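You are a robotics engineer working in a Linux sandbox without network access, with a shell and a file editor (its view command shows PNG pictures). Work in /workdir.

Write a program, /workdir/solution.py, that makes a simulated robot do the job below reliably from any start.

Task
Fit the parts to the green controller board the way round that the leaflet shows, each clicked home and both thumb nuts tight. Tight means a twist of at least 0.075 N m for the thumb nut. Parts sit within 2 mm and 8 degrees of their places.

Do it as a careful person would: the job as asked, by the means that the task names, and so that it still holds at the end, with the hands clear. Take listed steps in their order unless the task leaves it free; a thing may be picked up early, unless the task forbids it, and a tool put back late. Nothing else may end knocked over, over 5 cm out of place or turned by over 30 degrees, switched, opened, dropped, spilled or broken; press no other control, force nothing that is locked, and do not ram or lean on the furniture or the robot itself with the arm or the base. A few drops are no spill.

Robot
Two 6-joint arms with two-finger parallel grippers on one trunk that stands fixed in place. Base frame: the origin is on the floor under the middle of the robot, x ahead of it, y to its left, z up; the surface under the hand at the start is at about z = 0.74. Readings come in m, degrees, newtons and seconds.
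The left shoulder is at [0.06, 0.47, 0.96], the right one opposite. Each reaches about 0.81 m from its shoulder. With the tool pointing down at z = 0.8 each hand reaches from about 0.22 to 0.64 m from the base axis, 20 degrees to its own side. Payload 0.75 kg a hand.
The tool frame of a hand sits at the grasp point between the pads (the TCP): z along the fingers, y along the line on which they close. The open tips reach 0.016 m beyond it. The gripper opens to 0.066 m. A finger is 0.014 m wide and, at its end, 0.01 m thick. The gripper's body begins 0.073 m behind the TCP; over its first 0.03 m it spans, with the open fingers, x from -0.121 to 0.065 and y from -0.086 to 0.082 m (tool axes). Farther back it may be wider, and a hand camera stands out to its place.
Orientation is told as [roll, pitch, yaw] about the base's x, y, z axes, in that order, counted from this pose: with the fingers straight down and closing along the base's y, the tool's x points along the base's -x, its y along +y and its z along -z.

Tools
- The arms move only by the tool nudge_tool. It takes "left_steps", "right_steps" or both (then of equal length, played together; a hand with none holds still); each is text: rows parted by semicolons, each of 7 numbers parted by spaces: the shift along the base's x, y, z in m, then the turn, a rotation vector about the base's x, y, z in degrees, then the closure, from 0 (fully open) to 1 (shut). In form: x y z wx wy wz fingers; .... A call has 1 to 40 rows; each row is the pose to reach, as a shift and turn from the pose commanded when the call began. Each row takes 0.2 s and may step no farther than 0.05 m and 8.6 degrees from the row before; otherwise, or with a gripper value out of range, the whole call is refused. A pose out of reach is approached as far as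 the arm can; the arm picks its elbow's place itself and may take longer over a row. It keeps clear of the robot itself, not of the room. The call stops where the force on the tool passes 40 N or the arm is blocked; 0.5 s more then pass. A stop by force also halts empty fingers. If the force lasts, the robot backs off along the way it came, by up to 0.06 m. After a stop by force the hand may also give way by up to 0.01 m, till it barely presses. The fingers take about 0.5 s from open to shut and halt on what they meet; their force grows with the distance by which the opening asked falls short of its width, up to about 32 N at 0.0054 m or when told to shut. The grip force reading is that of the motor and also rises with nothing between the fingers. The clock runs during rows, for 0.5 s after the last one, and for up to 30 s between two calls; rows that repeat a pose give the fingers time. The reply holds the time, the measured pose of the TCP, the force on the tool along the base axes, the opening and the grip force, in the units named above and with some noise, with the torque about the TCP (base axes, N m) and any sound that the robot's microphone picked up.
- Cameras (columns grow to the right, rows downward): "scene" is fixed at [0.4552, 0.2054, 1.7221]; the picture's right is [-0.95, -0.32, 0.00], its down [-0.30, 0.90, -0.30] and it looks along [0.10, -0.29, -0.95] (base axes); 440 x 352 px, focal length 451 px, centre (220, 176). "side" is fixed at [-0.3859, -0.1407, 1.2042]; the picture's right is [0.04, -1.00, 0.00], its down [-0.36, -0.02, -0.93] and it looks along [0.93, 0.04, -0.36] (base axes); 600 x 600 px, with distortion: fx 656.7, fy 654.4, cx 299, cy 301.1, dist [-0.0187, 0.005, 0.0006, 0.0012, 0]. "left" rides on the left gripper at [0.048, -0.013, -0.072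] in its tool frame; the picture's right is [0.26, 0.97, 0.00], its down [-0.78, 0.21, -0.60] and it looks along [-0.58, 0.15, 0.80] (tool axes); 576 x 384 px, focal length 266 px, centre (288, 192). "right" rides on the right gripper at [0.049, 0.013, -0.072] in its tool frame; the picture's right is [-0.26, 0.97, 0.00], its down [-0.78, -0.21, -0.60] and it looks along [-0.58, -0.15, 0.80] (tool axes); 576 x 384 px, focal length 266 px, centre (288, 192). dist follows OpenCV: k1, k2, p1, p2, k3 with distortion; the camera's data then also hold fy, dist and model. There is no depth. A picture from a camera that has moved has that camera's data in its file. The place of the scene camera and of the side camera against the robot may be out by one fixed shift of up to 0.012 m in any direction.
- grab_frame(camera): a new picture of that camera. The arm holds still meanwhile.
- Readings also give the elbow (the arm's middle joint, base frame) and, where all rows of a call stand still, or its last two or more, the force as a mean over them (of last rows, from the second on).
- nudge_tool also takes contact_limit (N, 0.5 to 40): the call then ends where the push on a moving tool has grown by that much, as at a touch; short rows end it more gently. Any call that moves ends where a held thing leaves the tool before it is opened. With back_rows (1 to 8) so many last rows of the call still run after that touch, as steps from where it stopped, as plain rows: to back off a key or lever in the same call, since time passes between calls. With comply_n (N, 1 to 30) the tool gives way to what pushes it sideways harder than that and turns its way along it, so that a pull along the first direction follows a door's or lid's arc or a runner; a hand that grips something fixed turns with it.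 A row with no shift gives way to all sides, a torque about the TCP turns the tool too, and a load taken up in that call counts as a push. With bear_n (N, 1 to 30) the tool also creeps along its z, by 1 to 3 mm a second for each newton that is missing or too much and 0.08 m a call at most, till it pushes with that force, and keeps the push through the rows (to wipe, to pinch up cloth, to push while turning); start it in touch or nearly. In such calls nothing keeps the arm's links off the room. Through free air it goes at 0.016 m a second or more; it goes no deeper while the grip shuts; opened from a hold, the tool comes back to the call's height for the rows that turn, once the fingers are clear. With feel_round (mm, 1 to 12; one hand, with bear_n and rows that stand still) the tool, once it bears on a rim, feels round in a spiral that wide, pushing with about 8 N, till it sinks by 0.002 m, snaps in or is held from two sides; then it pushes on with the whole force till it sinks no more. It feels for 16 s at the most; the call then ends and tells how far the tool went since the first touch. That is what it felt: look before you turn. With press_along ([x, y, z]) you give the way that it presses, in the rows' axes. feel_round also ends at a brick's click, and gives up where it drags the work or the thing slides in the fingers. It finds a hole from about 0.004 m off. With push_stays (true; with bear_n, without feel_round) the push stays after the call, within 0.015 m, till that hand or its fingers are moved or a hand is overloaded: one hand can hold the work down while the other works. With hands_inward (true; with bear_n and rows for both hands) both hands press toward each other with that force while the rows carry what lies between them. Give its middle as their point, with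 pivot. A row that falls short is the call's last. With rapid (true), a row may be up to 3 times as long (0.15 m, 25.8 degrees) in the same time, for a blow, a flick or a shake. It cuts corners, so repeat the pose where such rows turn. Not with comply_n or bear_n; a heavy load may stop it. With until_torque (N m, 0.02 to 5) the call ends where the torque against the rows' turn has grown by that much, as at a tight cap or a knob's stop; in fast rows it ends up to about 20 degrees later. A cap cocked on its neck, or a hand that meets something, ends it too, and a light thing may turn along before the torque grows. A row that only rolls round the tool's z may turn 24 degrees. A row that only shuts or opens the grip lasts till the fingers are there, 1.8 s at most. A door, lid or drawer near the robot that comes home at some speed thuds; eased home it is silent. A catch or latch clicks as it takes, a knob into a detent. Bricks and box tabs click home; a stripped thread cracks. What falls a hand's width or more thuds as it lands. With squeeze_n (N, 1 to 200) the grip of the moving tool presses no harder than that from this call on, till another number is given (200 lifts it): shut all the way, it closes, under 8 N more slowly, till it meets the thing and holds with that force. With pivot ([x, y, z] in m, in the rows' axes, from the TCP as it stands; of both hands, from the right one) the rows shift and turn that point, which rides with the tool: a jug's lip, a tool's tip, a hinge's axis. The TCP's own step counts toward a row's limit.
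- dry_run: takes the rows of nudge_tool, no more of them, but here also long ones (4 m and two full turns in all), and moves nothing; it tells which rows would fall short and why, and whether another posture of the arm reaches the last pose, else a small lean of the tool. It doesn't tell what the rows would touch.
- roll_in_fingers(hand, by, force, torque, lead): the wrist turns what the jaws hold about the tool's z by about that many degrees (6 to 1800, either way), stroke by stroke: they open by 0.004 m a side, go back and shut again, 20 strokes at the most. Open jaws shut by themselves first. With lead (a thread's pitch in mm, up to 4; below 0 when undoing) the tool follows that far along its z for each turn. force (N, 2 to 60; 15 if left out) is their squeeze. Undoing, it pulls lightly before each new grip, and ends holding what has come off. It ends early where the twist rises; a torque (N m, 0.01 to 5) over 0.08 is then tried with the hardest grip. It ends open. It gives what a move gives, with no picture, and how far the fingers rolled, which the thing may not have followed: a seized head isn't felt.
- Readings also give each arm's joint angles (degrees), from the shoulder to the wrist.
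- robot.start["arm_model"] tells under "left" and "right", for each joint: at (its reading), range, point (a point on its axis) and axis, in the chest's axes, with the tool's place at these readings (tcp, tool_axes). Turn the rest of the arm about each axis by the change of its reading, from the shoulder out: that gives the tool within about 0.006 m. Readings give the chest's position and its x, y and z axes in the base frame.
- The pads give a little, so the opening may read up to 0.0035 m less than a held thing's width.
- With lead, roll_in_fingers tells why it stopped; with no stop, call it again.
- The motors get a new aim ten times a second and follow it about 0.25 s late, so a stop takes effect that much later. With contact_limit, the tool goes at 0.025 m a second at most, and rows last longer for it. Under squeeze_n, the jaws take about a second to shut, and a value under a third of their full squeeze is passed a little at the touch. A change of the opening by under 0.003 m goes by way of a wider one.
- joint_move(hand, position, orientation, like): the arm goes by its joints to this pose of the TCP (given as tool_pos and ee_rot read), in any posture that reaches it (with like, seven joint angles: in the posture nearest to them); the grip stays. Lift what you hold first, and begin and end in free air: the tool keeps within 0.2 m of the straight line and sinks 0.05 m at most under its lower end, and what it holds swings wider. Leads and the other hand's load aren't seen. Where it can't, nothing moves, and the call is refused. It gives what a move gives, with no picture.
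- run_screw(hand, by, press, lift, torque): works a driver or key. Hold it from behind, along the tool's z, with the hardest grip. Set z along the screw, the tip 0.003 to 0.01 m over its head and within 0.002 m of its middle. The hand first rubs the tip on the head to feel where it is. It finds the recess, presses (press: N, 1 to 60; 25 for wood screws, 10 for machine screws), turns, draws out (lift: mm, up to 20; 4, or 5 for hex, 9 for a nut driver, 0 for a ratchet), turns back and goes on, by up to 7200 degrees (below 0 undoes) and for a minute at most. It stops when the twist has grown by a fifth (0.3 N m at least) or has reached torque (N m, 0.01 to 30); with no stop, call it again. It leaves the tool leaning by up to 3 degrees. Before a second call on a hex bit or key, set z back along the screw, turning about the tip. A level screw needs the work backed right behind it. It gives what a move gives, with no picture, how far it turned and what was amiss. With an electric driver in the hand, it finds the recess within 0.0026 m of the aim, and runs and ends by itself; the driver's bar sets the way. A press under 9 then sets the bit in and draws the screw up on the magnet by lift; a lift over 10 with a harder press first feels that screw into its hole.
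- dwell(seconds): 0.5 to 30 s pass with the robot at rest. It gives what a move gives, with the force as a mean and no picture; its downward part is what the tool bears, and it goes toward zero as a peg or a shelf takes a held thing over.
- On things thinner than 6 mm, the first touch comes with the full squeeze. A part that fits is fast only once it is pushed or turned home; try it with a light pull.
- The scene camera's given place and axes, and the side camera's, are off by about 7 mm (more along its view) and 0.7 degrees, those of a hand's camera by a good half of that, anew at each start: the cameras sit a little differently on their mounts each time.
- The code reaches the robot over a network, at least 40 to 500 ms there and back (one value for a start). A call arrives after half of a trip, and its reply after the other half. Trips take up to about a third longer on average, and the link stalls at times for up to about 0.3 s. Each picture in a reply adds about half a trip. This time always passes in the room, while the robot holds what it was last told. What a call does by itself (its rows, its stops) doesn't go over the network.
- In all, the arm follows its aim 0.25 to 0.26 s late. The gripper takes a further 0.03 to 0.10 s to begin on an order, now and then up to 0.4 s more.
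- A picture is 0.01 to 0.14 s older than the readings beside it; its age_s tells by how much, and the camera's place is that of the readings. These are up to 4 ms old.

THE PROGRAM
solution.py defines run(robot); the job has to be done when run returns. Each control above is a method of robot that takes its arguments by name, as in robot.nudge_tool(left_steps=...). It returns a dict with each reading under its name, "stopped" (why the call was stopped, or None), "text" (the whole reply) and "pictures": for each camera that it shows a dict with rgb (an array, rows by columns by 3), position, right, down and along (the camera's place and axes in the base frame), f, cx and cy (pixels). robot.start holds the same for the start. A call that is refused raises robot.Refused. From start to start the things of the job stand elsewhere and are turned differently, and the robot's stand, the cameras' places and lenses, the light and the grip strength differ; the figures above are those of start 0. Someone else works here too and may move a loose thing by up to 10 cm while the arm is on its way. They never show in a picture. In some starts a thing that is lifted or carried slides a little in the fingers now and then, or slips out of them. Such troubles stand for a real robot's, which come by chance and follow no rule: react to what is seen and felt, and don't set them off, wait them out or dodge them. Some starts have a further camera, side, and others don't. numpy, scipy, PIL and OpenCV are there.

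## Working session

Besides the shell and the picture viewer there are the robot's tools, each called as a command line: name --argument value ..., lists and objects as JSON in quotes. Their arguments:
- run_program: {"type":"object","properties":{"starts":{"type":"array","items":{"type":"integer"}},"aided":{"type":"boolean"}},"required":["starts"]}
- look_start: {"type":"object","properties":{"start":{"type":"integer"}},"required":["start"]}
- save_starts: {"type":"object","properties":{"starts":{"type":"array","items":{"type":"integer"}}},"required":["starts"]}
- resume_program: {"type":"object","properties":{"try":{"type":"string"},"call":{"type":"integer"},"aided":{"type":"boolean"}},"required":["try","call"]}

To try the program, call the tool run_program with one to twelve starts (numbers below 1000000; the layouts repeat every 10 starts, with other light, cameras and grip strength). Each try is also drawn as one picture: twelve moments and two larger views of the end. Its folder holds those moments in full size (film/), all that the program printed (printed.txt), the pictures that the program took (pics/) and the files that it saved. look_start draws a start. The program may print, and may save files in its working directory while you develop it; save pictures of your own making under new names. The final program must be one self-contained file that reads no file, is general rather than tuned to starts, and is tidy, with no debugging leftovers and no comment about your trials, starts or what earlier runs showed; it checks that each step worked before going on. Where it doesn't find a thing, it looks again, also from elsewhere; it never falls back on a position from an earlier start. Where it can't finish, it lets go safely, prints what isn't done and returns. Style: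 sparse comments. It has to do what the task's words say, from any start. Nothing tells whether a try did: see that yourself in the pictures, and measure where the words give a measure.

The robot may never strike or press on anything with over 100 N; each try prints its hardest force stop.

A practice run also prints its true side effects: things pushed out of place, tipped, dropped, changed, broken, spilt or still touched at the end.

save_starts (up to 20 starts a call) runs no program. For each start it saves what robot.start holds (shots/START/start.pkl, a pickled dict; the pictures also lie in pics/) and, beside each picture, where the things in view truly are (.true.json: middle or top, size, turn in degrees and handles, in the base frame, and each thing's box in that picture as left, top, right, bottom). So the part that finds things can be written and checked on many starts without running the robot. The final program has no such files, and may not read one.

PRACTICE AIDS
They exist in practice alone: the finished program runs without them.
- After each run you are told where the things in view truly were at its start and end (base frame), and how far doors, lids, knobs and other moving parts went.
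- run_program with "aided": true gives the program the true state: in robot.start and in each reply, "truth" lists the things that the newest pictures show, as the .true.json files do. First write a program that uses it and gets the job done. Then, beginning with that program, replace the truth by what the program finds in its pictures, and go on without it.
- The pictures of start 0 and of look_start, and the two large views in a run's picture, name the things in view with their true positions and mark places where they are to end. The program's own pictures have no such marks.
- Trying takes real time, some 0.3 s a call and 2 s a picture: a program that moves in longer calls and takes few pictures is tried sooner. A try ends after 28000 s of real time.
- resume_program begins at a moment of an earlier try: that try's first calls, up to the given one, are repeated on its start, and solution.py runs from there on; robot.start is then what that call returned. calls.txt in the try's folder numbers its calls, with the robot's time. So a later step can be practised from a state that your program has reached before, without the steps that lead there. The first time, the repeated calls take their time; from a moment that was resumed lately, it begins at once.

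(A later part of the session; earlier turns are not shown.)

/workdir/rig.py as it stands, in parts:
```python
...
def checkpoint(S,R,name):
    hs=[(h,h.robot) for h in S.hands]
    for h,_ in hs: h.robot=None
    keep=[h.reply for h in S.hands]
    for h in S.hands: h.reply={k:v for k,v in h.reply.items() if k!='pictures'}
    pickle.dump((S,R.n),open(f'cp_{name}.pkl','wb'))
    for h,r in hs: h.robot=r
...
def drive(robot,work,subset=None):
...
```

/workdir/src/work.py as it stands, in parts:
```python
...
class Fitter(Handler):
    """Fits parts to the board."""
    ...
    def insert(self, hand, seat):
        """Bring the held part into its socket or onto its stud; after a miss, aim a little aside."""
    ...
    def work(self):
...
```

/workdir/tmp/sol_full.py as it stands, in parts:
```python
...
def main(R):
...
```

run_program --starts '[200,201,202,203,204,205,206,207,208,209]' --aided false

```text
start 200: the program ran to its end; ended at 1283 s after 854 calls; force stops 0; side effects: none; picture: runs/035_start200/film.png
truly, at the start (base frame, m): driver module middle [0.571, -0.091, 0.751], turned 170.0 degrees; driver module middle [0.4, -0.215, 0.751], turned 17.0 degrees; driver module middle [0.532, 0.009, 0.751], turned 62.0 degrees; plug-in relay middle [0.337, -0.103, 0.755], turned 34.0 degrees; plug-in relay middle [0.285, -0.196, 0.755], turned -133.0 degrees; processor module middle [0.626, 0.021, 0.747], turned 58.0 degrees; radio module middle [0.453, -0.097, 0.751], turned -53.0 degrees; wide terminal block middle [0.386, -0.139, 0.751], turned -17.0 degrees; narrow terminal block middle [0.412, -0.175, 0.751], turned -173.0 degrees; cartridge fuse middle [0.582, -0.01, 0.751], turned -142.0 degrees; display module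 middle [0.348, -0.352, 0.748], turned 67.0 degrees; thumb nut middle [0.561, 0.048, 0.746], turned 69.0 degrees; thumb nut middle [0.396, -0.019, 0.746], turned 129.0 degrees; push-on knob middle [0.405, -0.068, 0.748], turned -83.0 degrees; controller leaflet middle [0.743, -0.322, 0.873], turned -151.0 degrees
truly, at the end (base frame, m): driver module middle [0.605, -0.201, 0.775], turned -135.0 degrees; driver module middle [0.549, -0.257, 0.775], turned -135.0 degrees; driver module middle [0.577, -0.229, 0.775], turned -135.0 degrees; plug-in relay middle [0.484, -0.322, 0.78], turned -135.0 degrees; plug-in relay middle [0.516, -0.29, 0.781], turned -135.0 degrees; processor module middle [0.566, -0.177, 0.771], turned -135.0 degrees; radio module middle [0.526, -0.217, 0.776], turned -135.0 degrees; wide terminal block middle [0.536, -0.134, 0.774], turned -135.0 degrees; narrow terminal block middle [0.502, -0.168, 0.774], turned -135.0 degrees; cartridge fuse middle [0.466, -0.206, 0.773], turned 45.0 degrees; display module middle [0.468, -0.269, 0.773], turned -136.0 degrees; thumb nut middle [0.444, -0.292, 0.781], turned -5.0 degrees; thumb nut middle [0.491, -0.246, 0.781], turned 94.0 degrees; push-on knob middle [0.424, -0.248, 0.778], turned -119.0 degrees
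truly, parts that move: brown mailer left lid wing turns from 90 (shut) to 0 (open) degrees: 0 at the start, 0 to 0 on the way, 0 at the end; brown mailer left inner wall turns from 90 (shut) to 0 (open) degrees: -0 at the start, -0 to -0 on the way, -0 at the end
All parts are home and both nuts are tight.

start 201: the program ran to its end; ended at 1641 s after 882 calls; force stops 0; side effects: none; picture: runs/035_start201/film.png
truly, at the start (base frame, m): driver module middle [0.568, 0.033, 0.751], turned -101.0 degrees; driver module middle [0.508, -0.048, 0.751], turned 128.0 degrees; driver module middle [0.486, 0.014, 0.751], turned -145.0 degrees; plug-in relay middle [0.445, -0.166, 0.755], turned 0.0 degrees; plug-in relay middle [0.34, -0.239, 0.755], turned -167.0 degrees; processor module middle [0.408, -0.358, 0.747], turned 107.0 degrees; radio module middle [0.629, -0.066, 0.751], turned -112.0 degrees; wide terminal block middle [0.543, 0.124, 0.751], turned -150.0 degrees; narrow terminal block middle [0.304, -0.37, 0.751], turned -176.0 degrees; cartridge fuse middle [0.291, -0.137, 0.751], turned -82.0 degrees; display module middle [0.395, -0.091, 0.748], turned 142.0 degrees; thumb nut middle [0.466, -0.124, 0.746], turned -97.0 degrees; thumb nut middle [0.534, 0.073, 0.746], turned -177.0 degrees; push-on knob middle [0.324, -0.194, 0.748], turned -116.0 degrees; controller leaflet middle [0.597, -0.4, 0.873], turned -133.0 degrees
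truly, at the end (base frame, m): driver module middle [0.549, -0.257, 0.775], turned -137.0 degrees; driver module middle [0.577, -0.229, 0.775], turned -135.0 degrees; driver module middle [0.605, -0.201, 0.774], turned -135.0 degrees; plug-in relay middle [0.484, -0.322, 0.781], turned -136.0 degrees; plug-in relay middle [0.516, -0.289, 0.78], turned -136.0 degrees; processor module middle [0.566, -0.176, 0.771], turned -135.0 degrees; radio module middle [0.526, -0.217, 0.777], turned -135.0 degrees; wide terminal block middle [0.536, -0.134, 0.774], turned -135.0 degrees; narrow terminal block middle [0.502, -0.168, 0.774], turned -135.0 degrees; cartridge fuse middle [0.466, -0.205, 0.773], turned -136.0 degrees; display module middle [0.468, -0.269, 0.773], turned -135.0 degrees; thumb nut middle [0.491, -0.246, 0.781], turned -112.0 degrees; thumb nut middle [0.444, -0.292, 0.781], turned 107.0 degrees; push-on knob middle [0.424, -0.248, 0.778], turned -132.0 degrees; controller leaflet middle [0.597, -0.4, 0.873], turned -133.0 degrees
truly, parts that move: brown mailer left lid wing turns from 90 (shut) to 0 (open) degrees: 0 at the start, 0 to 0 on the way, 0 at the end
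All parts are home and both nuts are tight.

start 202: the program ran to its end; ended at 1453 s after 873 calls; force stops 0; side effects: none; picture: runs/035_start202/film.png
truly, at the start (base frame, m): driver module middle [0.37, -0.098, 0.751], turned 178.0 degrees; driver module middle [0.674, -0.132, 0.751], turned 91.0 degrees; driver module middle [0.599, -0.089, 0.751], turned -16.0 degrees; plug-in relay middle [0.314, -0.152, 0.755], turned 119.0 degrees; plug-in relay middle [0.284, -0.251, 0.755], turned -22.0 degrees; processor module middle [0.57, 0.089, 0.747], turned -102.0 degrees; radio module middle [0.259, -0.127, 0.751], turned -111.0 degrees; wide terminal block middle [0.321, -0.463, 0.751], turned -18.0 degrees; narrow terminal block middle [0.373, -0.044, 0.751], turned 159.0 degrees; cartridge fuse middle [0.47, 0.037, 0.751], turned 101.0 degrees; display module middle [0.447, -0.1, 0.748], turned 146.0 degrees; thumb nut middle [0.55, -0.036, 0.746], turned 66.0 degrees; thumb nut middle [0.579, 0.008, 0.746], turned -136.0 degrees; push-on knob middle [0.372, -0.336, 0.748], turned 85.0 degrees; controller leaflet middle [0.589, -0.477, 0.873], turned -141.0 degrees
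truly, at the end (base frame, m): driver module middle [0.605, -0.201, 0.775], turned -135.0 degrees; driver module middle [0.549, -0.257, 0.775], turned -135.0 degrees; driver module middle [0.577, -0.229, 0.775], turned -135.0 degrees; plug-in relay middle [0.484, -0.322, 0.78], turned -135.0 degrees; plug-in relay middle [0.517, -0.29, 0.78], turned -135.0 degrees; processor module middle [0.566, -0.177, 0.772], turned -135.0 degrees; radio module middle [0.526, -0.217, 0.777], turned -135.0 degrees; wide terminal block middle [0.536, -0.134, 0.774], turned -135.0 degrees; narrow terminal block middle [0.502, -0.168, 0.774], turned -136.0 degrees; cartridge fuse middle [0.466, -0.206, 0.774], turned -135.0 degrees; display module middle [0.468, -0.269, 0.773], turned -135.0 degrees; thumb nut middle [0.491, -0.246, 0.781], turned 93.0 degrees; thumb nut middle [0.444, -0.292, 0.781], turned 170.0 degrees; push-on knob middle [0.424, -0.248, 0.778], turned 90.0 degrees; controller leaflet middle [0.589, -0.477, 0.873], turned -141.0 degrees
truly, parts that move: brown mailer left lid wing turns from 90 (shut) to 0 (open) degrees: 0 at the start, 0 to 0 on the way, 0 at the end
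All parts are home and both nuts are tight.

start 203: the program ran to its end; ended at 4379 s after 2210 calls; force stops 0; side effects: none; picture: runs/035_start203/film.png
truly, at the start (base frame, m): driver module middle [0.516, 0.002, 0.751], turned -172.0 degrees; driver module middle [0.365, -0.158, 0.751], turned 116.0 degrees; driver module middle [0.51, 0.122, 0.751], turned -176.0 degrees; plug-in relay middle [0.31, -0.084, 0.755], turned -23.0 degrees; plug-in relay middle [0.193, -0.32, 0.755], turned -32.0 degrees; processor module middle [0.651, -0.075, 0.747], turned 86.0 degrees; radio module middle [0.274, -0.293, 0.751], turned -55.0 degrees; wide terminal block middle [0.345, -0.254, 0.751], turned -11.0 degrees; narrow terminal block middle [0.303, -0.171, 0.751], turned 22.0 degrees; cartridge fuse middle [0.262, -0.16, 0.751], turned 163.0 degrees; display module middle [0.421, -0.071, 0.748], turned -129.0 degrees; thumb nut middle [0.252, -0.26, 0.746], turned -27.0 degrees; thumb nut middle [0.397, -0.027, 0.746], turned -155.0 degrees; push-on knob middle [0.21, -0.13, 0.748], turned -39.0 degrees; controller leaflet middle [0.563, -0.387, 0.873], turned -144.0 degrees; mailer leaflet middle [0.204, -0.809, 0.873], turned -135.0 degrees
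truly, at the end (base frame, m): driver module middle [0.542, -0.194, 0.775], turned -136.0 degrees; driver module middle [0.57, -0.165, 0.775], turned -135.0 degrees; driver module middle [0.513, -0.222, 0.776], turned -135.0 degrees; plug-in relay middle [0.481, -0.254, 0.781], turned -135.0 degrees; plug-in relay middle [0.193, -0.32, 0.755], turned -32.0 degrees; processor module middle [0.531, -0.141, 0.773], turned -136.0 degrees; radio module middle [0.49, -0.182, 0.777], turned -136.0 degrees; wide terminal block middle [0.501, -0.098, 0.774], turned -135.0 degrees; narrow terminal block middle [0.467, -0.132, 0.774], turned -135.0 degrees; cartridge fuse middle [0.431, -0.17, 0.773], turned -136.0 degrees; display module middle [0.432, -0.234, 0.773], turned -135.0 degrees; thumb nut middle [0.409, -0.257, 0.781], turned 15.0 degrees; thumb nut middle [0.456, -0.21, 0.781], turned -130.0 degrees; push-on knob middle [0.389, -0.212, 0.778], turned 6.0 degrees; controller leaflet middle [0.563, -0.387, 0.873], turned -144.0 degrees
truly, parts that move: brown mailer left inner wall turns from 90 (shut) to 0 (open) degrees: -0 at the start, -0 to -0 on the way, -0 at the end; brown mailer left lid wing turns from 90 (shut) to 0 (open) degrees: 0 at the start, 0 to 0 on the way, 0 at the end; brown mailer tuck flap turns from 90 (shut) to 0 (open) degrees: -0 at the start, -0 to -0 on the way, -0 at the end
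Not done: the relay at (88, 47); the relay is out of reach.

start 204: the program ran to its end; ended at 1164 s after 782 calls; force stops 1, the hardest at 45 N; side effects: none; picture: runs/035_start204/film.png
truly, at the start (base frame, m): driver module middle [0.318, 0.096, 0.751], turned -118.0 degrees; driver module middle [0.33, 0.391, 0.751], turned -133.0 degrees; driver module middle [0.319, 0.344, 0.751], turned -28.0 degrees; plug-in relay middle [0.53, -0.057, 0.755], turned 58.0 degrees; plug-in relay middle [0.298, 0.139, 0.755], turned -89.0 degrees; processor module middle [0.509, 0.485, 0.747], turned 77.0 degrees; radio module middle [0.388, 0.323, 0.751], turned -112.0 degrees; wide terminal block middle [0.421, 0.377, 0.751], turned 121.0 degrees; narrow terminal block middle [0.424, 0.449, 0.751], turned 81.0 degrees; cartridge fuse middle [0.406, 0.274, 0.751], turned -26.0 degrees; display module middle [0.382, 0.022, 0.748], turned -146.0 degrees; thumb nut middle [0.368, 0.156, 0.746], turned 97.0 degrees; thumb nut middle [0.361, 0.277, 0.746], turned 177.0 degrees; push-on knob middle [0.395, 0.113, 0.748], turned -9.0 degrees; brown mailer left inner wall middle [0.385, -0.264, 0.741], turned to -0.0 degrees (shut 90.0, open 0.0); brown mailer left wall top middle [0.385, -0.293, 0.741], turned to -0.0 degrees (shut 90.0, open 0.0)
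truly, at the end (base frame, m): driver module middle [0.57, 0.287, 0.774], turned -90.0 degrees; driver module middle [0.57, 0.246, 0.775], turned -91.0 degrees; driver module middle [0.57, 0.206, 0.774], turned -90.0 degrees; plug-in relay middle [0.57, 0.114, 0.78], turned -90.0 degrees; plug-in relay middle [0.57, 0.161, 0.78], turned -90.0 degrees; processor module middle [0.525, 0.275, 0.771], turned -90.0 degrees; radio module middle [0.525, 0.219, 0.777], turned -91.0 degrees; wide terminal block middle [0.474, 0.284, 0.774], turned -89.0 degrees; narrow terminal block middle [0.473, 0.237, 0.774], turned -90.0 degrees; cartridge fuse middle [0.475, 0.184, 0.773], turned 90.0 degrees; display module middle [0.521, 0.141, 0.773], turned -90.0 degrees; thumb nut middle [0.521, 0.107, 0.781], turned 106.0 degrees; thumb nut middle [0.521, 0.173, 0.781], turned -172.0 degrees; push-on knob middle [0.475, 0.125, 0.778], turned -19.0 degrees; brown mailer left front ear middle [0.314, -0.333, 0.741], turned to -0.0 degrees (shut 90.0, open 0.0); brown mailer front wall middle [0.312, -0.428, 0.741], turned to 0.0 degrees (shut 90.0, open 0.0)
truly, parts that move: brown mailer left inner wall turns from 90 (shut) to 0 (open) degrees: -0 at the start, -0 to -0 on the way, -0 at the end; brown mailer left wall top turns from 90 (shut) to 0 (open) degrees: -0 at the start, -0 to -0 on the way, -0 at the end; brown mailer left front ear turns from 90 (shut) to 0 (open) degrees: -0 at the start, -0 to -0 on the way, -0 at the end; brown mailer front wall turns from 90 (shut) to 0 (open) degrees: 0 at the start, 0 to 0 on the way, 0 at the end; brown mailer left outer wall turns from 90 (shut) to 0 (open) degrees: -0 at the start, -0 to -0 on the way, -0 at the end
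All parts are home and both nuts are tight.

start 205: the program ran to its end; ended at 1290 s after 841 calls; force stops 0; side effects: none; picture: runs/035_start205/film.png
truly, at the start (base frame, m): driver module middle [0.383, 0.198, 0.751], turned -159.0 degrees; driver module middle [0.343, 0.503, 0.751], turned -146.0 degrees; driver module middle [0.298, 0.375, 0.751], turned -17.0 degrees; plug-in relay middle [0.444, -0.06, 0.755], turned 179.0 degrees; plug-in relay middle [0.412, -0.003, 0.755], turned 60.0 degrees; processor module middle [0.496, 0.45, 0.747], turned -124.0 degrees; radio module middle [0.385, 0.25, 0.751], turned 174.0 degrees; wide terminal block middle [0.397, 0.504, 0.751], turned -153.0 degrees; narrow terminal block middle [0.383, 0.383, 0.751], turned -75.0 degrees; cartridge fuse middle [0.388, 0.327, 0.751], turned 6.0 degrees; display module middle [0.394, 0.084, 0.748], turned -70.0 degrees; thumb nut middle [0.325, 0.25, 0.746], turned 82.0 degrees; thumb nut middle [0.49, 0.036, 0.746], turned 60.0 degrees; push-on knob middle [0.317, 0.207, 0.748], turned 177.0 degrees; brown mailer left inner wall middle [0.385, -0.264, 0.741], turned to -0.0 degrees (shut 90.0, open 0.0); brown mailer left wall top middle [0.385, -0.293, 0.741], turned to -0.0 degrees (shut 90.0, open 0.0)
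truly, at the end (base frame, m): driver module middle [0.57, 0.286, 0.775], turned -90.0 degrees; driver module middle [0.57, 0.246, 0.775], turned -90.0 degrees; driver module middle [0.57, 0.206, 0.775], turned -90.0 degrees; plug-in relay middle [0.57, 0.16, 0.78], turned -91.0 degrees; plug-in relay middle [0.57, 0.115, 0.78], turned -90.0 degrees; processor module middle [0.525, 0.275, 0.772], turned -90.0 degrees; radio module middle [0.525, 0.218, 0.777], turned -90.0 degrees; wide terminal block middle [0.473, 0.284, 0.774], turned -90.0 degrees; narrow terminal block middle [0.473, 0.236, 0.774], turned -90.0 degrees; cartridge fuse middle [0.475, 0.184, 0.773], turned -91.0 degrees; display module middle [0.521, 0.141, 0.773], turned -90.0 degrees; thumb nut middle [0.521, 0.174, 0.781], turned 93.0 degrees; thumb nut middle [0.521, 0.108, 0.781], turned 29.0 degrees; push-on knob middle [0.475, 0.124, 0.778], turned 166.0 degrees; brown mailer left front ear middle [0.314, -0.333, 0.741], turned to -0.0 degrees (shut 90.0, open 0.0); brown mailer front wall middle [0.312, -0.428, 0.741], turned to 0.0 degrees (shut 90.0, open 0.0)
truly, parts that move: brown mailer left inner wall turns from 90 (shut) to 0 (open) degrees: -0 at the start, -0 to -0 on the way, -0 at the end; brown mailer left wall top turns from 90 (shut) to 0 (open) degrees: -0 at the start, -0 to -0 on the way, -0 at the end; brown mailer left front ear turns from 90 (shut) to 0 (open) degrees: -0 at the start, -0 to -0 on the way, -0 at the end; brown mailer front wall turns from 90 (shut) to 0 (open) degrees: 0 at the start, 0 to 0 on the way, 0 at the end; brown mailer left outer wall turns from 90 (shut) to 0 (open) degrees: -0 at the start, -0 to -0 on the way, -0 at the end
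All parts are home and both nuts are tight.

start 206: the program ran to its end; ended at 2099 s after 1083 calls; force stops 0; side effects: none; picture: runs/035_start206/film.png
truly, at the start (base frame, m): driver module middle [0.492, 0.08, 0.751], turned -92.0 degrees; driver module middle [0.646, 0.133, 0.751], turned 119.0 degrees; driver module middle [0.406, -0.036, 0.751], turned 177.0 degrees; plug-in relay middle [0.317, -0.345, 0.755], turned 60.0 degrees; plug-in relay middle [0.285, -0.151, 0.755], turned 147.0 degrees; processor module middle [0.505, -0.076, 0.747], turned -4.0 degrees; radio module middle [0.45, -0.335, 0.751], turned 116.0 degrees; wide terminal block middle [0.475, -0.029, 0.751], turned -27.0 degrees; narrow terminal block middle [0.462, 0.035, 0.751], turned 157.0 degrees; cartridge fuse middle [0.499, -0.291, 0.751], turned -162.0 degrees; display module middle [0.584, 0.074, 0.748], turned -97.0 degrees; thumb nut middle [0.533, -0.033, 0.746], turned 122.0 degrees; thumb nut middle [0.523, 0.124, 0.746], turned 31.0 degrees; push-on knob middle [0.43, -0.122, 0.748], turned 145.0 degrees; controller leaflet middle [0.644, -0.351, 0.873], turned -134.0 degrees; brown mailer left inner wall middle [0.157, -0.388, 0.741], turned to -0.0 degrees (shut 90.0, open 0.0)
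truly, at the end (base frame, m): driver module middle [0.619, -0.187, 0.775], turned -135.0 degrees; driver module middle [0.648, -0.158, 0.775], turned -135.0 degrees; driver module middle [0.676, -0.13, 0.775], turned -136.0 degrees; plug-in relay middle [0.555, -0.252, 0.78], turned -135.0 degrees; plug-in relay middle [0.587, -0.219, 0.78], turned -135.0 degrees; processor module middle [0.636, -0.106, 0.771], turned -135.0 degrees; radio module middle [0.597, -0.146, 0.775], turned -135.0 degrees; wide terminal block middle [0.607, -0.063, 0.774], turned -135.0 degrees; narrow terminal block middle [0.573, -0.097, 0.774], turned -135.0 degrees; cartridge fuse middle [0.537, -0.135, 0.773], turned -135.0 degrees; display module middle [0.538, -0.199, 0.772], turned -135.0 degrees; thumb nut middle [0.562, -0.175, 0.781], turned 87.0 degrees; thumb nut middle [0.515, -0.222, 0.781], turned -46.0 degrees; push-on knob middle [0.495, -0.177, 0.778], turned 130.0 degrees; brown mailer left inner wall middle [0.157, -0.388, 0.741], turned to -0.0 degrees (shut 90.0, open 0.0)
truly, parts that move: brown mailer left inner wall turns from 90 (shut) to 0 (open) degrees: -0 at the start, -0 to -0 on the way, -0 at the end; brown mailer tuck flap turns from 90 (shut) to 0 (open) degrees: -0 at the start, -0 to -0 on the way, -0 at the end; brown mailer left wall top turns from 90 (shut) to 0 (open) degrees: -0 at the start, -0 to -0 on the way, -0 at the end; brown mailer left outer wall turns from 90 (shut) to 0 (open) degrees: -0 at the start, -0 to -0 on the way, -0 at the end; brown mailer left lid wing turns from 90 (shut) to 0 (open) degrees: 0 at the start, 0 to 0 on the way, 0 at the end
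All parts are home and both nuts are tight.

start 207: the program ran to its end; ended at 1186 s after 833 calls; force stops 0; side effects: none; picture: runs/035_start207/film.png
truly, at the start (base frame, m): driver module middle [0.335, 0.35, 0.751], turned -75.0 degrees; driver module middle [0.308, 0.491, 0.751], turned 144.0 degrees; driver module middle [0.306, 0.227, 0.751], turned -170.0 degrees; plug-in relay middle [0.367, 0.165, 0.755], turned -47.0 degrees; plug-in relay middle [0.379, 0.231, 0.755], turned -110.0 degrees; processor module middle [0.441, 0.432, 0.747], turned -24.0 degrees; radio module middle [0.347, 0.286, 0.751], turned -98.0 degrees; wide terminal block middle [0.422, 0.071, 0.751], turned 99.0 degrees; narrow terminal block middle [0.307, 0.186, 0.751], turned 85.0 degrees; cartridge fuse middle [0.363, 0.024, 0.751], turned -94.0 degrees; display module middle [0.531, 0.474, 0.748], turned -57.0 degrees; thumb nut middle [0.372, 0.339, 0.746], turned -3.0 degrees; thumb nut middle [0.467, -0.061, 0.746], turned -40.0 degrees; push-on knob middle [0.308, 0.115, 0.748], turned -8.0 degrees; brown mailer left inner wall middle [0.385, -0.264, 0.741], turned to -0.0 degrees (shut 90.0, open 0.0); brown mailer left wall top middle [0.385, -0.293, 0.741], turned to -0.0 degrees (shut 90.0, open 0.0)
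truly, at the end (base frame, m): driver module middle [0.57, 0.286, 0.776], turned -90.0 degrees; driver module middle [0.57, 0.246, 0.775], turned -90.0 degrees; driver module middle [0.57, 0.206, 0.774], turned -90.0 degrees; plug-in relay middle [0.57, 0.161, 0.78], turned -90.0 degrees; plug-in relay middle [0.57, 0.114, 0.78], turned -90.0 degrees; processor module middle [0.525, 0.275, 0.772], turned -91.0 degrees; radio module middle [0.525, 0.218, 0.777], turned -90.0 degrees; wide terminal block middle [0.473, 0.285, 0.774], turned -90.0 degrees; narrow terminal block middle [0.473, 0.237, 0.774], turned -90.0 degrees; cartridge fuse middle [0.475, 0.184, 0.773], turned -90.0 degrees; display module middle [0.521, 0.141, 0.773], turned -90.0 degrees; thumb nut middle [0.521, 0.174, 0.781], turned -41.0 degrees; thumb nut middle [0.521, 0.107, 0.781], turned 10.0 degrees; push-on knob middle [0.475, 0.124, 0.778], turned -16.0 degrees; brown mailer left front ear middle [0.314, -0.333, 0.741], turned to -0.0 degrees (shut 90.0, open 0.0); brown mailer front wall middle [0.312, -0.428, 0.741], turned to 0.0 degrees (shut 90.0, open 0.0)
truly, parts that move: brown mailer left inner wall turns from 90 (shut) to 0 (open) degrees: -0 at the start, -0 to -0 on the way, -0 at the end; brown mailer left wall top turns from 90 (shut) to 0 (open) degrees: -0 at the start, -0 to -0 on the way, -0 at the end; brown mailer left front ear turns from 90 (shut) to 0 (open) degrees: -0 at the start, -0 to -0 on the way, -0 at the end; brown mailer front wall turns from 90 (shut) to 0 (open) degrees: 0 at the start, 0 to 0 on the way, 0 at the end; brown mailer left outer wall turns from 90 (shut) to 0 (open) degrees: -0 at the start, -0 to -0 on the way, -0 at the end
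All parts are home and both nuts are tight.

start 208: the program ran to its end; ended at 1212 s after 813 calls; force stops 0; side effects: none; picture: runs/035_start208/film.png
truly, at the start (base frame, m): driver module middle [0.608, -0.099, 0.751], turned -154.0 degrees; driver module middle [0.559, -0.029, 0.751], turned -14.0 degrees; driver module middle [0.641, -0.06, 0.751], turned 7.0 degrees; plug-in relay middle [0.405, -0.357, 0.755], turned 133.0 degrees; plug-in relay middle [0.449, -0.08, 0.755], turned -23.0 degrees; processor module middle [0.663, -0.128, 0.747], turned -22.0 degrees; radio module middle [0.523, 0.111, 0.751], turned 130.0 degrees; wide terminal block middle [0.441, 0.006, 0.751], turned 0.0 degrees; narrow terminal block middle [0.575, 0.016, 0.751], turned -25.0 degrees; cartridge fuse middle [0.49, -0.069, 0.751], turned -74.0 degrees; display module middle [0.317, -0.153, 0.748], turned -67.0 degrees; thumb nut middle [0.326, -0.049, 0.746], turned 143.0 degrees; thumb nut middle [0.347, -0.086, 0.746], turned -63.0 degrees; push-on knob middle [0.376, -0.218, 0.748], turned -8.0 degrees; controller leaflet middle [0.593, -0.444, 0.873], turned -151.0 degrees
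truly, at the end (base frame, m): driver module middle [0.605, -0.201, 0.775], turned -135.0 degrees; driver module middle [0.577, -0.229, 0.775], turned -135.0 degrees; driver module middle [0.549, -0.258, 0.775], turned -135.0 degrees; plug-in relay middle [0.484, -0.322, 0.781], turned -135.0 degrees; plug-in relay middle [0.517, -0.29, 0.78], turned -135.0 degrees; processor module middle [0.566, -0.177, 0.772], turned -135.0 degrees; radio module middle [0.525, -0.217, 0.776], turned -135.0 degrees; wide terminal block middle [0.536, -0.134, 0.774], turned -136.0 degrees; narrow terminal block middle [0.502, -0.168, 0.774], turned -134.0 degrees; cartridge fuse middle [0.466, -0.206, 0.773], turned 45.0 degrees; display module middle [0.468, -0.269, 0.773], turned -135.0 degrees; thumb nut middle [0.491, -0.246, 0.781], turned 107.0 degrees; thumb nut middle [0.444, -0.292, 0.781], turned -100.0 degrees; push-on knob middle [0.424, -0.248, 0.778], turned -24.0 degrees; controller leaflet middle [0.593, -0.444, 0.873], turned -151.0 degrees
truly, parts that move: brown mailer left inner wall turns from 90 (shut) to 0 (open) degrees: -0 at the start, -0 to -0 on the way, -0 at the end; brown mailer left lid wing turns from 90 (shut) to 0 (open) degrees: 0 at the start, 0 to 0 on the way, 0 at the end
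All parts are home and both nuts are tight.

start 209: the program ran to its end; ended at 1738 s after 906 calls; force stops 0; side effects: none; picture: runs/035_start209/film.png
truly, at the start (base frame, m): driver module middle [0.552, 0.095, 0.751], turned 176.0 degrees; driver module middle [0.393, -0.105, 0.751], turned 28.0 degrees; driver module middle [0.407, -0.04, 0.751], turned 172.0 degrees; plug-in relay middle [0.37, -0.263, 0.755], turned -21.0 degrees; plug-in relay middle [0.564, -0.058, 0.755], turned -117.0 degrees; processor module middle [0.613, 0.089, 0.747], turned -128.0 degrees; radio module middle [0.309, -0.073, 0.751], turned 27.0 degrees; wide terminal block middle [0.406, -0.181, 0.751], turned -114.0 degrees; narrow terminal block middle [0.396, 0.018, 0.751], turned -106.0 degrees; cartridge fuse middle [0.324, -0.185, 0.751], turned -41.0 degrees; display module middle [0.513, 0.016, 0.748], turned 132.0 degrees; thumb nut middle [0.452, -0.328, 0.746], turned 53.0 degrees; thumb nut middle [0.441, -0.136, 0.746], turned -133.0 degrees; push-on knob middle [0.352, -0.306, 0.748], turned 166.0 degrees; controller leaflet middle [0.705, -0.347, 0.873], turned -138.0 degrees; brown mailer left lid wing middle [0.168, -0.581, 0.741], turned to 0.0 degrees (shut 90.0, open 0.0)
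truly, at the end (base frame, m): driver module middle [0.585, -0.222, 0.775], turned -135.0 degrees; driver module middle [0.613, -0.194, 0.774], turned -135.0 degrees; driver module middle [0.641, -0.165, 0.775], turned -135.0 degrees; plug-in relay middle [0.551, -0.254, 0.78], turned -135.0 degrees; plug-in relay middle [0.519, -0.286, 0.78], turned -135.0 degrees; processor module middle [0.601, -0.141, 0.771], turned -135.0 degrees; radio module middle [0.561, -0.181, 0.775], turned -135.0 degrees; wide terminal block middle [0.571, -0.098, 0.774], turned -135.0 degrees; narrow terminal block middle [0.537, -0.132, 0.774], turned -135.0 degrees; cartridge fuse middle [0.502, -0.17, 0.773], turned -135.0 degrees; display module middle [0.503, -0.233, 0.773], turned -135.0 degrees; thumb nut middle [0.48, -0.257, 0.781], turned 63.0 degrees; thumb nut middle [0.526, -0.21, 0.781], turned -147.0 degrees; push-on knob middle [0.459, -0.212, 0.778], turned 150.0 degrees; brown mailer left lid wing middle [0.168, -0.581, 0.741], turned to 0.0 degrees (shut 90.0, open 0.0)
truly, parts that move: brown mailer left lid wing turns from 90 (shut) to 0 (open) degrees: 0 at the start, 0 to 0 on the way, 0 at the end; brown mailer left back ear turns from 90 (shut) to 0 (open) degrees: 0 at the start, 0 to 0 on the way, 0 at the end
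All parts are home and both nuts are tight.
```

```bash
cd /workdir; ls runs/035_start204 | head; ls runs/035_start204/pics | wc -l; grep -n -i "stop\|force" runs/035_start204/calls.txt | head -10 | cut -c1-300; sed -n 1,5p runs/035_start204/calls.txt | cut -c1-300; grep -h "relay" runs/03[1234]_start*3/notes.txt | grep "plan\|SETBACK" | cut -c1-130
```

```text
calls.txt
film
film.png
pics
printed.txt
solution.py
210
1 1.1 s joint_move
2 3.3 s joint_move
3 4.6 s nudge_tool
4 5.8 s nudge_tool
5 7.7 s nudge_tool
216 plan relay right True 0.76 -6.00 [304.3 -80.4 755.3]
277 plan relay right False 16 -30 [186.5 -317.2 755.3]
316 plan relay right True 0.57 -6.00 [302.3 -94.2 755.3]
267 plan relay right True 0.77 -6.00 [303.3 -81.1 755.3]
314 plan relay right False 17 -30 [185.1 -317.7 755.3]
344 plan relay right True 0.48 -6.00 [304.8 -109.0 755.3]
415 SETBACK the relay did not go in
435 plan relay right True 0.74 -6.00 [299.0 -91.1 755.3]
473 plan relay right False 16 64 [441.8 -286.4 782.9]
511 plan relay right True 0.74 -6.00 [346.8 -316.2 755.3]
200 plan relay right True 0.75 -6.00 [303.8 -80.7 755.3]
249 SETBACK the relay is not where it was
275 plan relay right False 17 -27 [185.3 -316.8 755.3]
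325 plan relay right True 0.56 -6.00 [304.7 -103.9 755.3]
225 plan relay right True 0.76 -6.00 [301.2 -81.2 755.3]
273 plan relay right False 17 -30 [183.9 -318.4 755.3]
318 plan relay right True 0.57 -6.00 [301.1 -104.4 755.3]
220 plan relay right True 0.75 -6.00 [307.2 -83.6 755.3]
252 SETBACK the relay is not where it was
281 plan relay right False 13 -30 [187.0 -319.5 755.3]
316 plan relay right True 0.56 -6.00 [301.6 -98.4 755.3]
```

View /workdir/runs/035_start203/film.png

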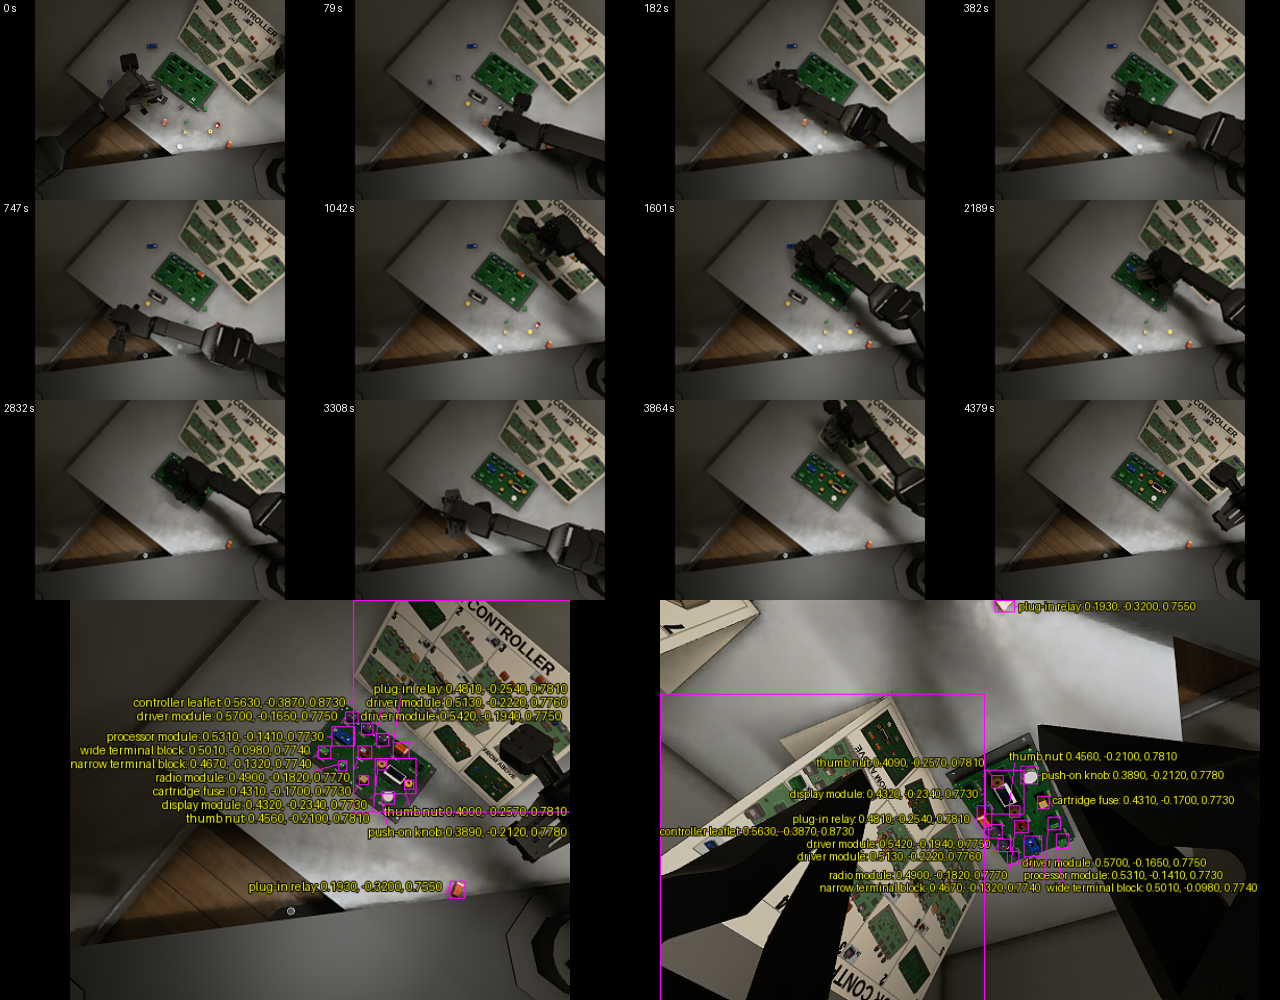

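```bash
cd /workdir; for s in 200 201 202 204 205 206 207 208 209; do echo $s $(grep joint_move runs/035_start$s/calls.txt | awk '{printf "%s@%s ",$1,$2}'); done; ls runs/035_start204/pics | head -120 | tr '\n' ' '; grep -c dry_run runs/035_start203/calls.txt
```

```text
200 1@1.8 2@3.4 519@796.0 536@816.9 675@1042.8 687@1057.7
201 1@2.0 2@3.7 564@1075.7 703@1346.2
202 1@2.1 2@3.6 562@931.7 568@940.6 586@968.9 711@1197.7 718@1208.9
204 1@1.1 2@3.3 463@698.5 469@706.6 487@732.6 493@740.6 515@771.3 642@966.7
205 1@1.3 2@3.8 568@867.9 686@1062.3 700@1082.4 707@1092.6
206 1@2.4 2@3.8 672@1337.6 686@1360.6 708@1396.3 845@1670.6
207 1@1.1 2@3.4 474@672.6 657@940.1
208 1@1.8 2@3.0 538@815.9 545@825.2 639@968.8 652@985.6
209 1@2.1 2@3.7 662@1316.9 756@1489.3 763@1501.0
000_left.json 000_left.png 000_right.json 000_right.png 000_scene.json 000_scene.png 000_side.json 000_side.png 007_left.json 007_left.png 009_left.json 009_left.png 012_left.json 012_left.png 016_right.json 016_right.png 018_right.json 018_right.png 020_right.json 020_right.png 024_left.json 024_left.png 027_left.json 027_left.png 029_left.json 029_left.png 032_left.json 032_left.png 034_left.json 034_left.png 038_left.json 038_left.png 042_left.json 042_left.png 047_left.json 047_left.png 051_left.json 051_left.png 053_left.json 053_left.png 056_left.json 056_left.png 058_left.json 058_left.png 061_left.json 061_left.png 063_left.json 063_left.png 068_left.json 068_left.png 075_left.json 075_left.png 080_left.json 080_left.png 083_left.json 083_left.png 086_left.json 086_left.png 106_left.json 106_left.png 112_left.json 112_left.png 124_left.json 124_left.png 126_left.json 126_left.png 129_left.json 129_left.png 146_left.json 146_left.png 150_left.json 150_left.png 155_left.json 155_left.png 166_left.json 166_left.png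 169_left.json 169_left.png 172_left.json 172_left.png 192_left.json 192_left.png 198_left.json 198_left.png 203_left.json 203_left.png 205_left.json 205_left.png 208_left.json 208_left.png 226_left.json 226_left.png 231_left.json 231_left.png 237_left.json 237_left.png 239_left.json 239_left.png 242_left.json 242_left.png 256_left.json 256_left.png 262_left.json 262_left.png 267_left.json 267_left.png 269_left.json 269_left.png 272_left.json 272_left.png 289_left.json 289_left.png 295_left.json 295_left.png 300_left.json 300_left.png 302_left.json 302_left.png 306_left.json 306_left.png 704
```

```bash
cd /workdir; sed -n 405,520p runs/035_start204/calls.txt | awk '{printf "%s:%s:%s ",$1,$2,substr($4,1,1)}'; echo; ls runs/035_start204/pics | grep png | awk -F_ '$1>395 && $1<560' | tr '\n' ' '; grep -h "SETBACK.*held thing" runs/03[234]*/notes.txt | cut -c1-300
```

```text
405:595.3:n 406:596.8:n 407:596.9:g 408:598.4:n 409:605.7:n 410:607.4:n 411:608.6:n 412:609.4:n 413:610.4:n 414:612.0:n 415:613.2:n 416:614.5:n 417:615.7:n 418:616.9:n 419:618.4:n 420:620.6:n 421:622.7:n 422:624.2:n 423:626.2:n 424:628.2:n 425:629.7:n 426:631.7:n 427:633.7:n 428:635.2:n 429:637.2:n 430:639.2:n 431:640.7:n 432:642.7:n 433:644.7:n 434:646.2:n 435:648.2:n 436:650.2:n 437:651.7:n 438:653.8:n 439:655.8:n 440:657.2:n 441:659.3:n 442:661.3:n 443:662.7:n 444:664.8:n 445:667.0:n 446:668.4:n 447:670.5:n 448:672.5:n 449:673.9:n 450:676.0:n 451:678.1:n 452:679.5:n 453:681.6:n 454:683.7:n 455:685.2:n 456:687.6:n 457:689.6:n 458:691.1:n 459:693.1:n 460:695.1:n 461:696.6:n 462:697.6:n 463:698.5:j 464:699.7:n 465:701.1:n 466:702.0:n 467:703.4:n 468:705.8:n 469:706.6:j 470:708.1:n 471:709.8:n 472:711.4:n 473:711.6:g 474:713.1:n 475:718.0:n 476:719.6:n 477:720.9:n 478:721.7:n 479:722.5:n 480:724.4:n 481:725.6:n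 482:726.9:n 483:728.1:n 484:729.3:n 485:730.7:n 486:731.8:n 487:732.6:j 488:733.9:n 489:735.3:n 490:736.1:n 491:737.6:n 492:739.8:n 493:740.6:j 494:742.1:n 495:744.0:n 496:745.6:n 497:745.7:g 498:747.2:n 499:751.5:n 500:752.8:n 501:753.6:n 502:754.4:n 503:756.2:n 504:757.5:n 505:758.7:n 506:760.0:n 507:761.4:n 508:763.0:n 509:764.3:n 510:765.5:n 511:766.8:n 512:768.0:n 513:769.4:n 514:770.5:n 515:771.3:j 516:772.5:n 517:773.9:n 518:774.8:n 519:776.2:n 520:778.2:n 
396_left.png 413_left.png 416_left.png 427_left.png 429_left.png 432_left.png 452_left.png 521_left.png 546_left.png 375 SETBACK the arm stopped short: stopped in row 3 (right hand): the held thing left the tool; the commanded pose is now the measured one
1081 SETBACK the arm stopped short: stopped in row 7 (left hand): the held thing left the tool; the commanded pose is now the measured one
553 SETBACK the arm stopped short: stopped in row 7 (right hand): the held thing left the tool; the commanded pose is now the measured one
576 SETBACK the arm stopped short: stopped in row 3 (right hand): the held thing left the tool; the commanded pose is now the measured one
643 SETBACK the arm stopped short: stopped in row 7 (left hand): the held thing left the tool; the commanded pose is now the measured one
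626 SETBACK the arm stopped short: stopped in row 4 (right hand): the held thing left the tool; the commanded pose is now the measured one
```

```bash
cd /workdir; cat > tmp/solution_203.py <<'EOF'
import sys,os; sys.path.insert(0,'/workdir')
from rig import *
import work
class Quit(BaseException): pass
def run(robot):
    start=int(os.getcwd().split('start')[-1])
    subset=[3,4] if start%10==3 else [7,8,9]
    fetch=work.Fitter.fetch
    def f(S,step):
        try: return fetch(S,step)
        except work.Setback as e:
            if 'reach' in str(e):
                checkpoint(S,S.main.robot,'reach'); raise Quit()
            raise
    work.Fitter.fetch=f
    try: drive(robot,work,subset)
    except Quit: print('quit')
EOF
cp tmp/solution_203.py solution.py
```

```text
(no output)
```

run_program --starts '[203,204]' --aided true

```text
start 203: the program ran to its end; ended at 199 s after 140 calls; force stops 0; side effects: none; picture: runs/036_start203/film.png
truly, at the start (base frame, m): driver module middle [0.516, 0.002, 0.751], turned -172.0 degrees; driver module middle [0.365, -0.158, 0.751], turned 116.0 degrees; driver module middle [0.51, 0.122, 0.751], turned -176.0 degrees; plug-in relay middle [0.31, -0.084, 0.755], turned -23.0 degrees; plug-in relay middle [0.193, -0.32, 0.755], turned -32.0 degrees; processor module middle [0.651, -0.075, 0.747], turned 86.0 degrees; radio module middle [0.274, -0.293, 0.751], turned -55.0 degrees; wide terminal block middle [0.345, -0.254, 0.751], turned -11.0 degrees; narrow terminal block middle [0.303, -0.171, 0.751], turned 22.0 degrees; cartridge fuse middle [0.262, -0.16, 0.751], turned 163.0 degrees; display module middle [0.421, -0.071, 0.748], turned -129.0 degrees; thumb nut middle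 [0.252, -0.26, 0.746], turned -27.0 degrees; thumb nut middle [0.397, -0.027, 0.746], turned -155.0 degrees; push-on knob middle [0.21, -0.13, 0.748], turned -39.0 degrees; controller leaflet middle [0.563, -0.387, 0.873], turned -144.0 degrees; mailer leaflet middle [0.204, -0.809, 0.873], turned -135.0 degrees
truly, at the end (base frame, m): driver module middle [0.516, 0.002, 0.751], turned -172.0 degrees; driver module middle [0.365, -0.158, 0.751], turned 116.0 degrees; driver module middle [0.51, 0.122, 0.751], turned -176.0 degrees; plug-in relay middle [0.481, -0.254, 0.781], turned -135.0 degrees; plug-in relay middle [0.193, -0.32, 0.755], turned -32.0 degrees; processor module middle [0.651, -0.075, 0.747], turned 86.0 degrees; radio module middle [0.274, -0.293, 0.751], turned -55.0 degrees; wide terminal block middle [0.345, -0.254, 0.751], turned -11.0 degrees; narrow terminal block middle [0.303, -0.171, 0.751], turned 22.0 degrees; cartridge fuse middle [0.262, -0.16, 0.751], turned 163.0 degrees; display module middle [0.421, -0.071, 0.748], turned -129.0 degrees; thumb nut middle [0.252, -0.26, 0.746], turned -27.0 degrees; thumb nut middle [0.397, -0.027, 0.746], turned -155.0 degrees; push-on knob middle [0.21, -0.13, 0.748], turned -39.0 degrees; controller leaflet middle [0.563, -0.387, 0.873], turned -144.0 degrees
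quit

start 204: the program ran to its end; ended at 493 s after 311 calls; force stops 0; side effects: none; picture: runs/036_start204/film.png
truly, at the start (base frame, m): driver module middle [0.318, 0.096, 0.751], turned -118.0 degrees; driver module middle [0.33, 0.391, 0.751], turned -133.0 degrees; driver module middle [0.319, 0.344, 0.751], turned -28.0 degrees; plug-in relay middle [0.53, -0.057, 0.755], turned 58.0 degrees; plug-in relay middle [0.298, 0.139, 0.755], turned -89.0 degrees; processor module middle [0.509, 0.485, 0.747], turned 77.0 degrees; radio module middle [0.388, 0.323, 0.751], turned -112.0 degrees; wide terminal block middle [0.421, 0.377, 0.751], turned 121.0 degrees; narrow terminal block middle [0.424, 0.449, 0.751], turned 81.0 degrees; cartridge fuse middle [0.406, 0.274, 0.751], turned -26.0 degrees; display module middle [0.382, 0.022, 0.748], turned -146.0 degrees; thumb nut middle [0.368, 0.156, 0.746], turned 97.0 degrees; thumb nut middle [0.361, 0.277, 0.746], turned 177.0 degrees; push-on knob middle [0.395, 0.113, 0.748], turned -9.0 degrees; brown mailer left inner wall middle [0.385, -0.264, 0.741], turned to -0.0 degrees (shut 90.0, open 0.0); brown mailer left wall top middle [0.385, -0.293, 0.741], turned to -0.0 degrees (shut 90.0, open 0.0)
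truly, at the end (base frame, m): driver module middle [0.318, 0.096, 0.751], turned -118.0 degrees; driver module middle [0.33, 0.391, 0.751], turned -133.0 degrees; driver module middle [0.319, 0.344, 0.751], turned -28.0 degrees; plug-in relay middle [0.53, -0.057, 0.755], turned 58.0 degrees; plug-in relay middle [0.298, 0.139, 0.755], turned -89.0 degrees; processor module middle [0.509, 0.485, 0.747], turned 77.0 degrees; radio module middle [0.388, 0.323, 0.751], turned -112.0 degrees; wide terminal block middle [0.421, 0.377, 0.751], turned 121.0 degrees; narrow terminal block middle [0.424, 0.449, 0.751], turned 81.0 degrees; cartridge fuse middle [0.406, 0.274, 0.751], turned -26.0 degrees; display module middle [0.521, 0.14, 0.773], turned -90.0 degrees; thumb nut middle [0.521, 0.108, 0.781], turned 106.0 degrees; thumb nut middle [0.521, 0.174, 0.781], turned -171.0 degrees; push-on knob middle [0.395, 0.113, 0.748], turned -9.0 degrees; brown mailer left front ear middle [0.314, -0.333, 0.741], turned to -0.0 degrees (shut 90.0, open 0.0); brown mailer front wall middle [0.312, -0.428, 0.741], turned to 0.0 degrees (shut 90.0, open 0.0)
truly, parts that move: brown mailer left inner wall turns from 90 (shut) to 0 (open) degrees: -0 at the start, -0 to -0 on the way, -0 at the end; brown mailer left wall top turns from 90 (shut) to 0 (open) degrees: -0 at the start, -0 to -0 on the way, -0 at the end; brown mailer left front ear turns from 90 (shut) to 0 (open) degrees: -0 at the start, -0 to -0 on the way, -0 at the end; brown mailer front wall turns from 90 (shut) to 0 (open) degrees: 0 at the start, 0 to 0 on the way, 0 at the end; brown mailer left outer wall turns from 90 (shut) to 0 (open) degrees: -0 at the start, -0 to -0 on the way, -0 at the end
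Not done: the driver at (-84, 47); it is not fast.
Not done: the driver at (-44, 47); it is not fast.
Not done: the driver at (-4, 47); it is not fast.
Not done: the relay at (42, 47); it is not fast.
Not done: the relay at (88, 47); it is not fast.
Not done: the processor at (-72, 2); it is not fast.
Not done: the radio at (-16, 2); it is not fast.
Not done: the wide terminal at (-82, -48); it is not fast.
Not done: the narrow terminal at (-34, -48); it is not fast.
Not done: the fuse at (18, -48); it is not fast.
Not done: the knob at (78, -48); it is not fast.
```

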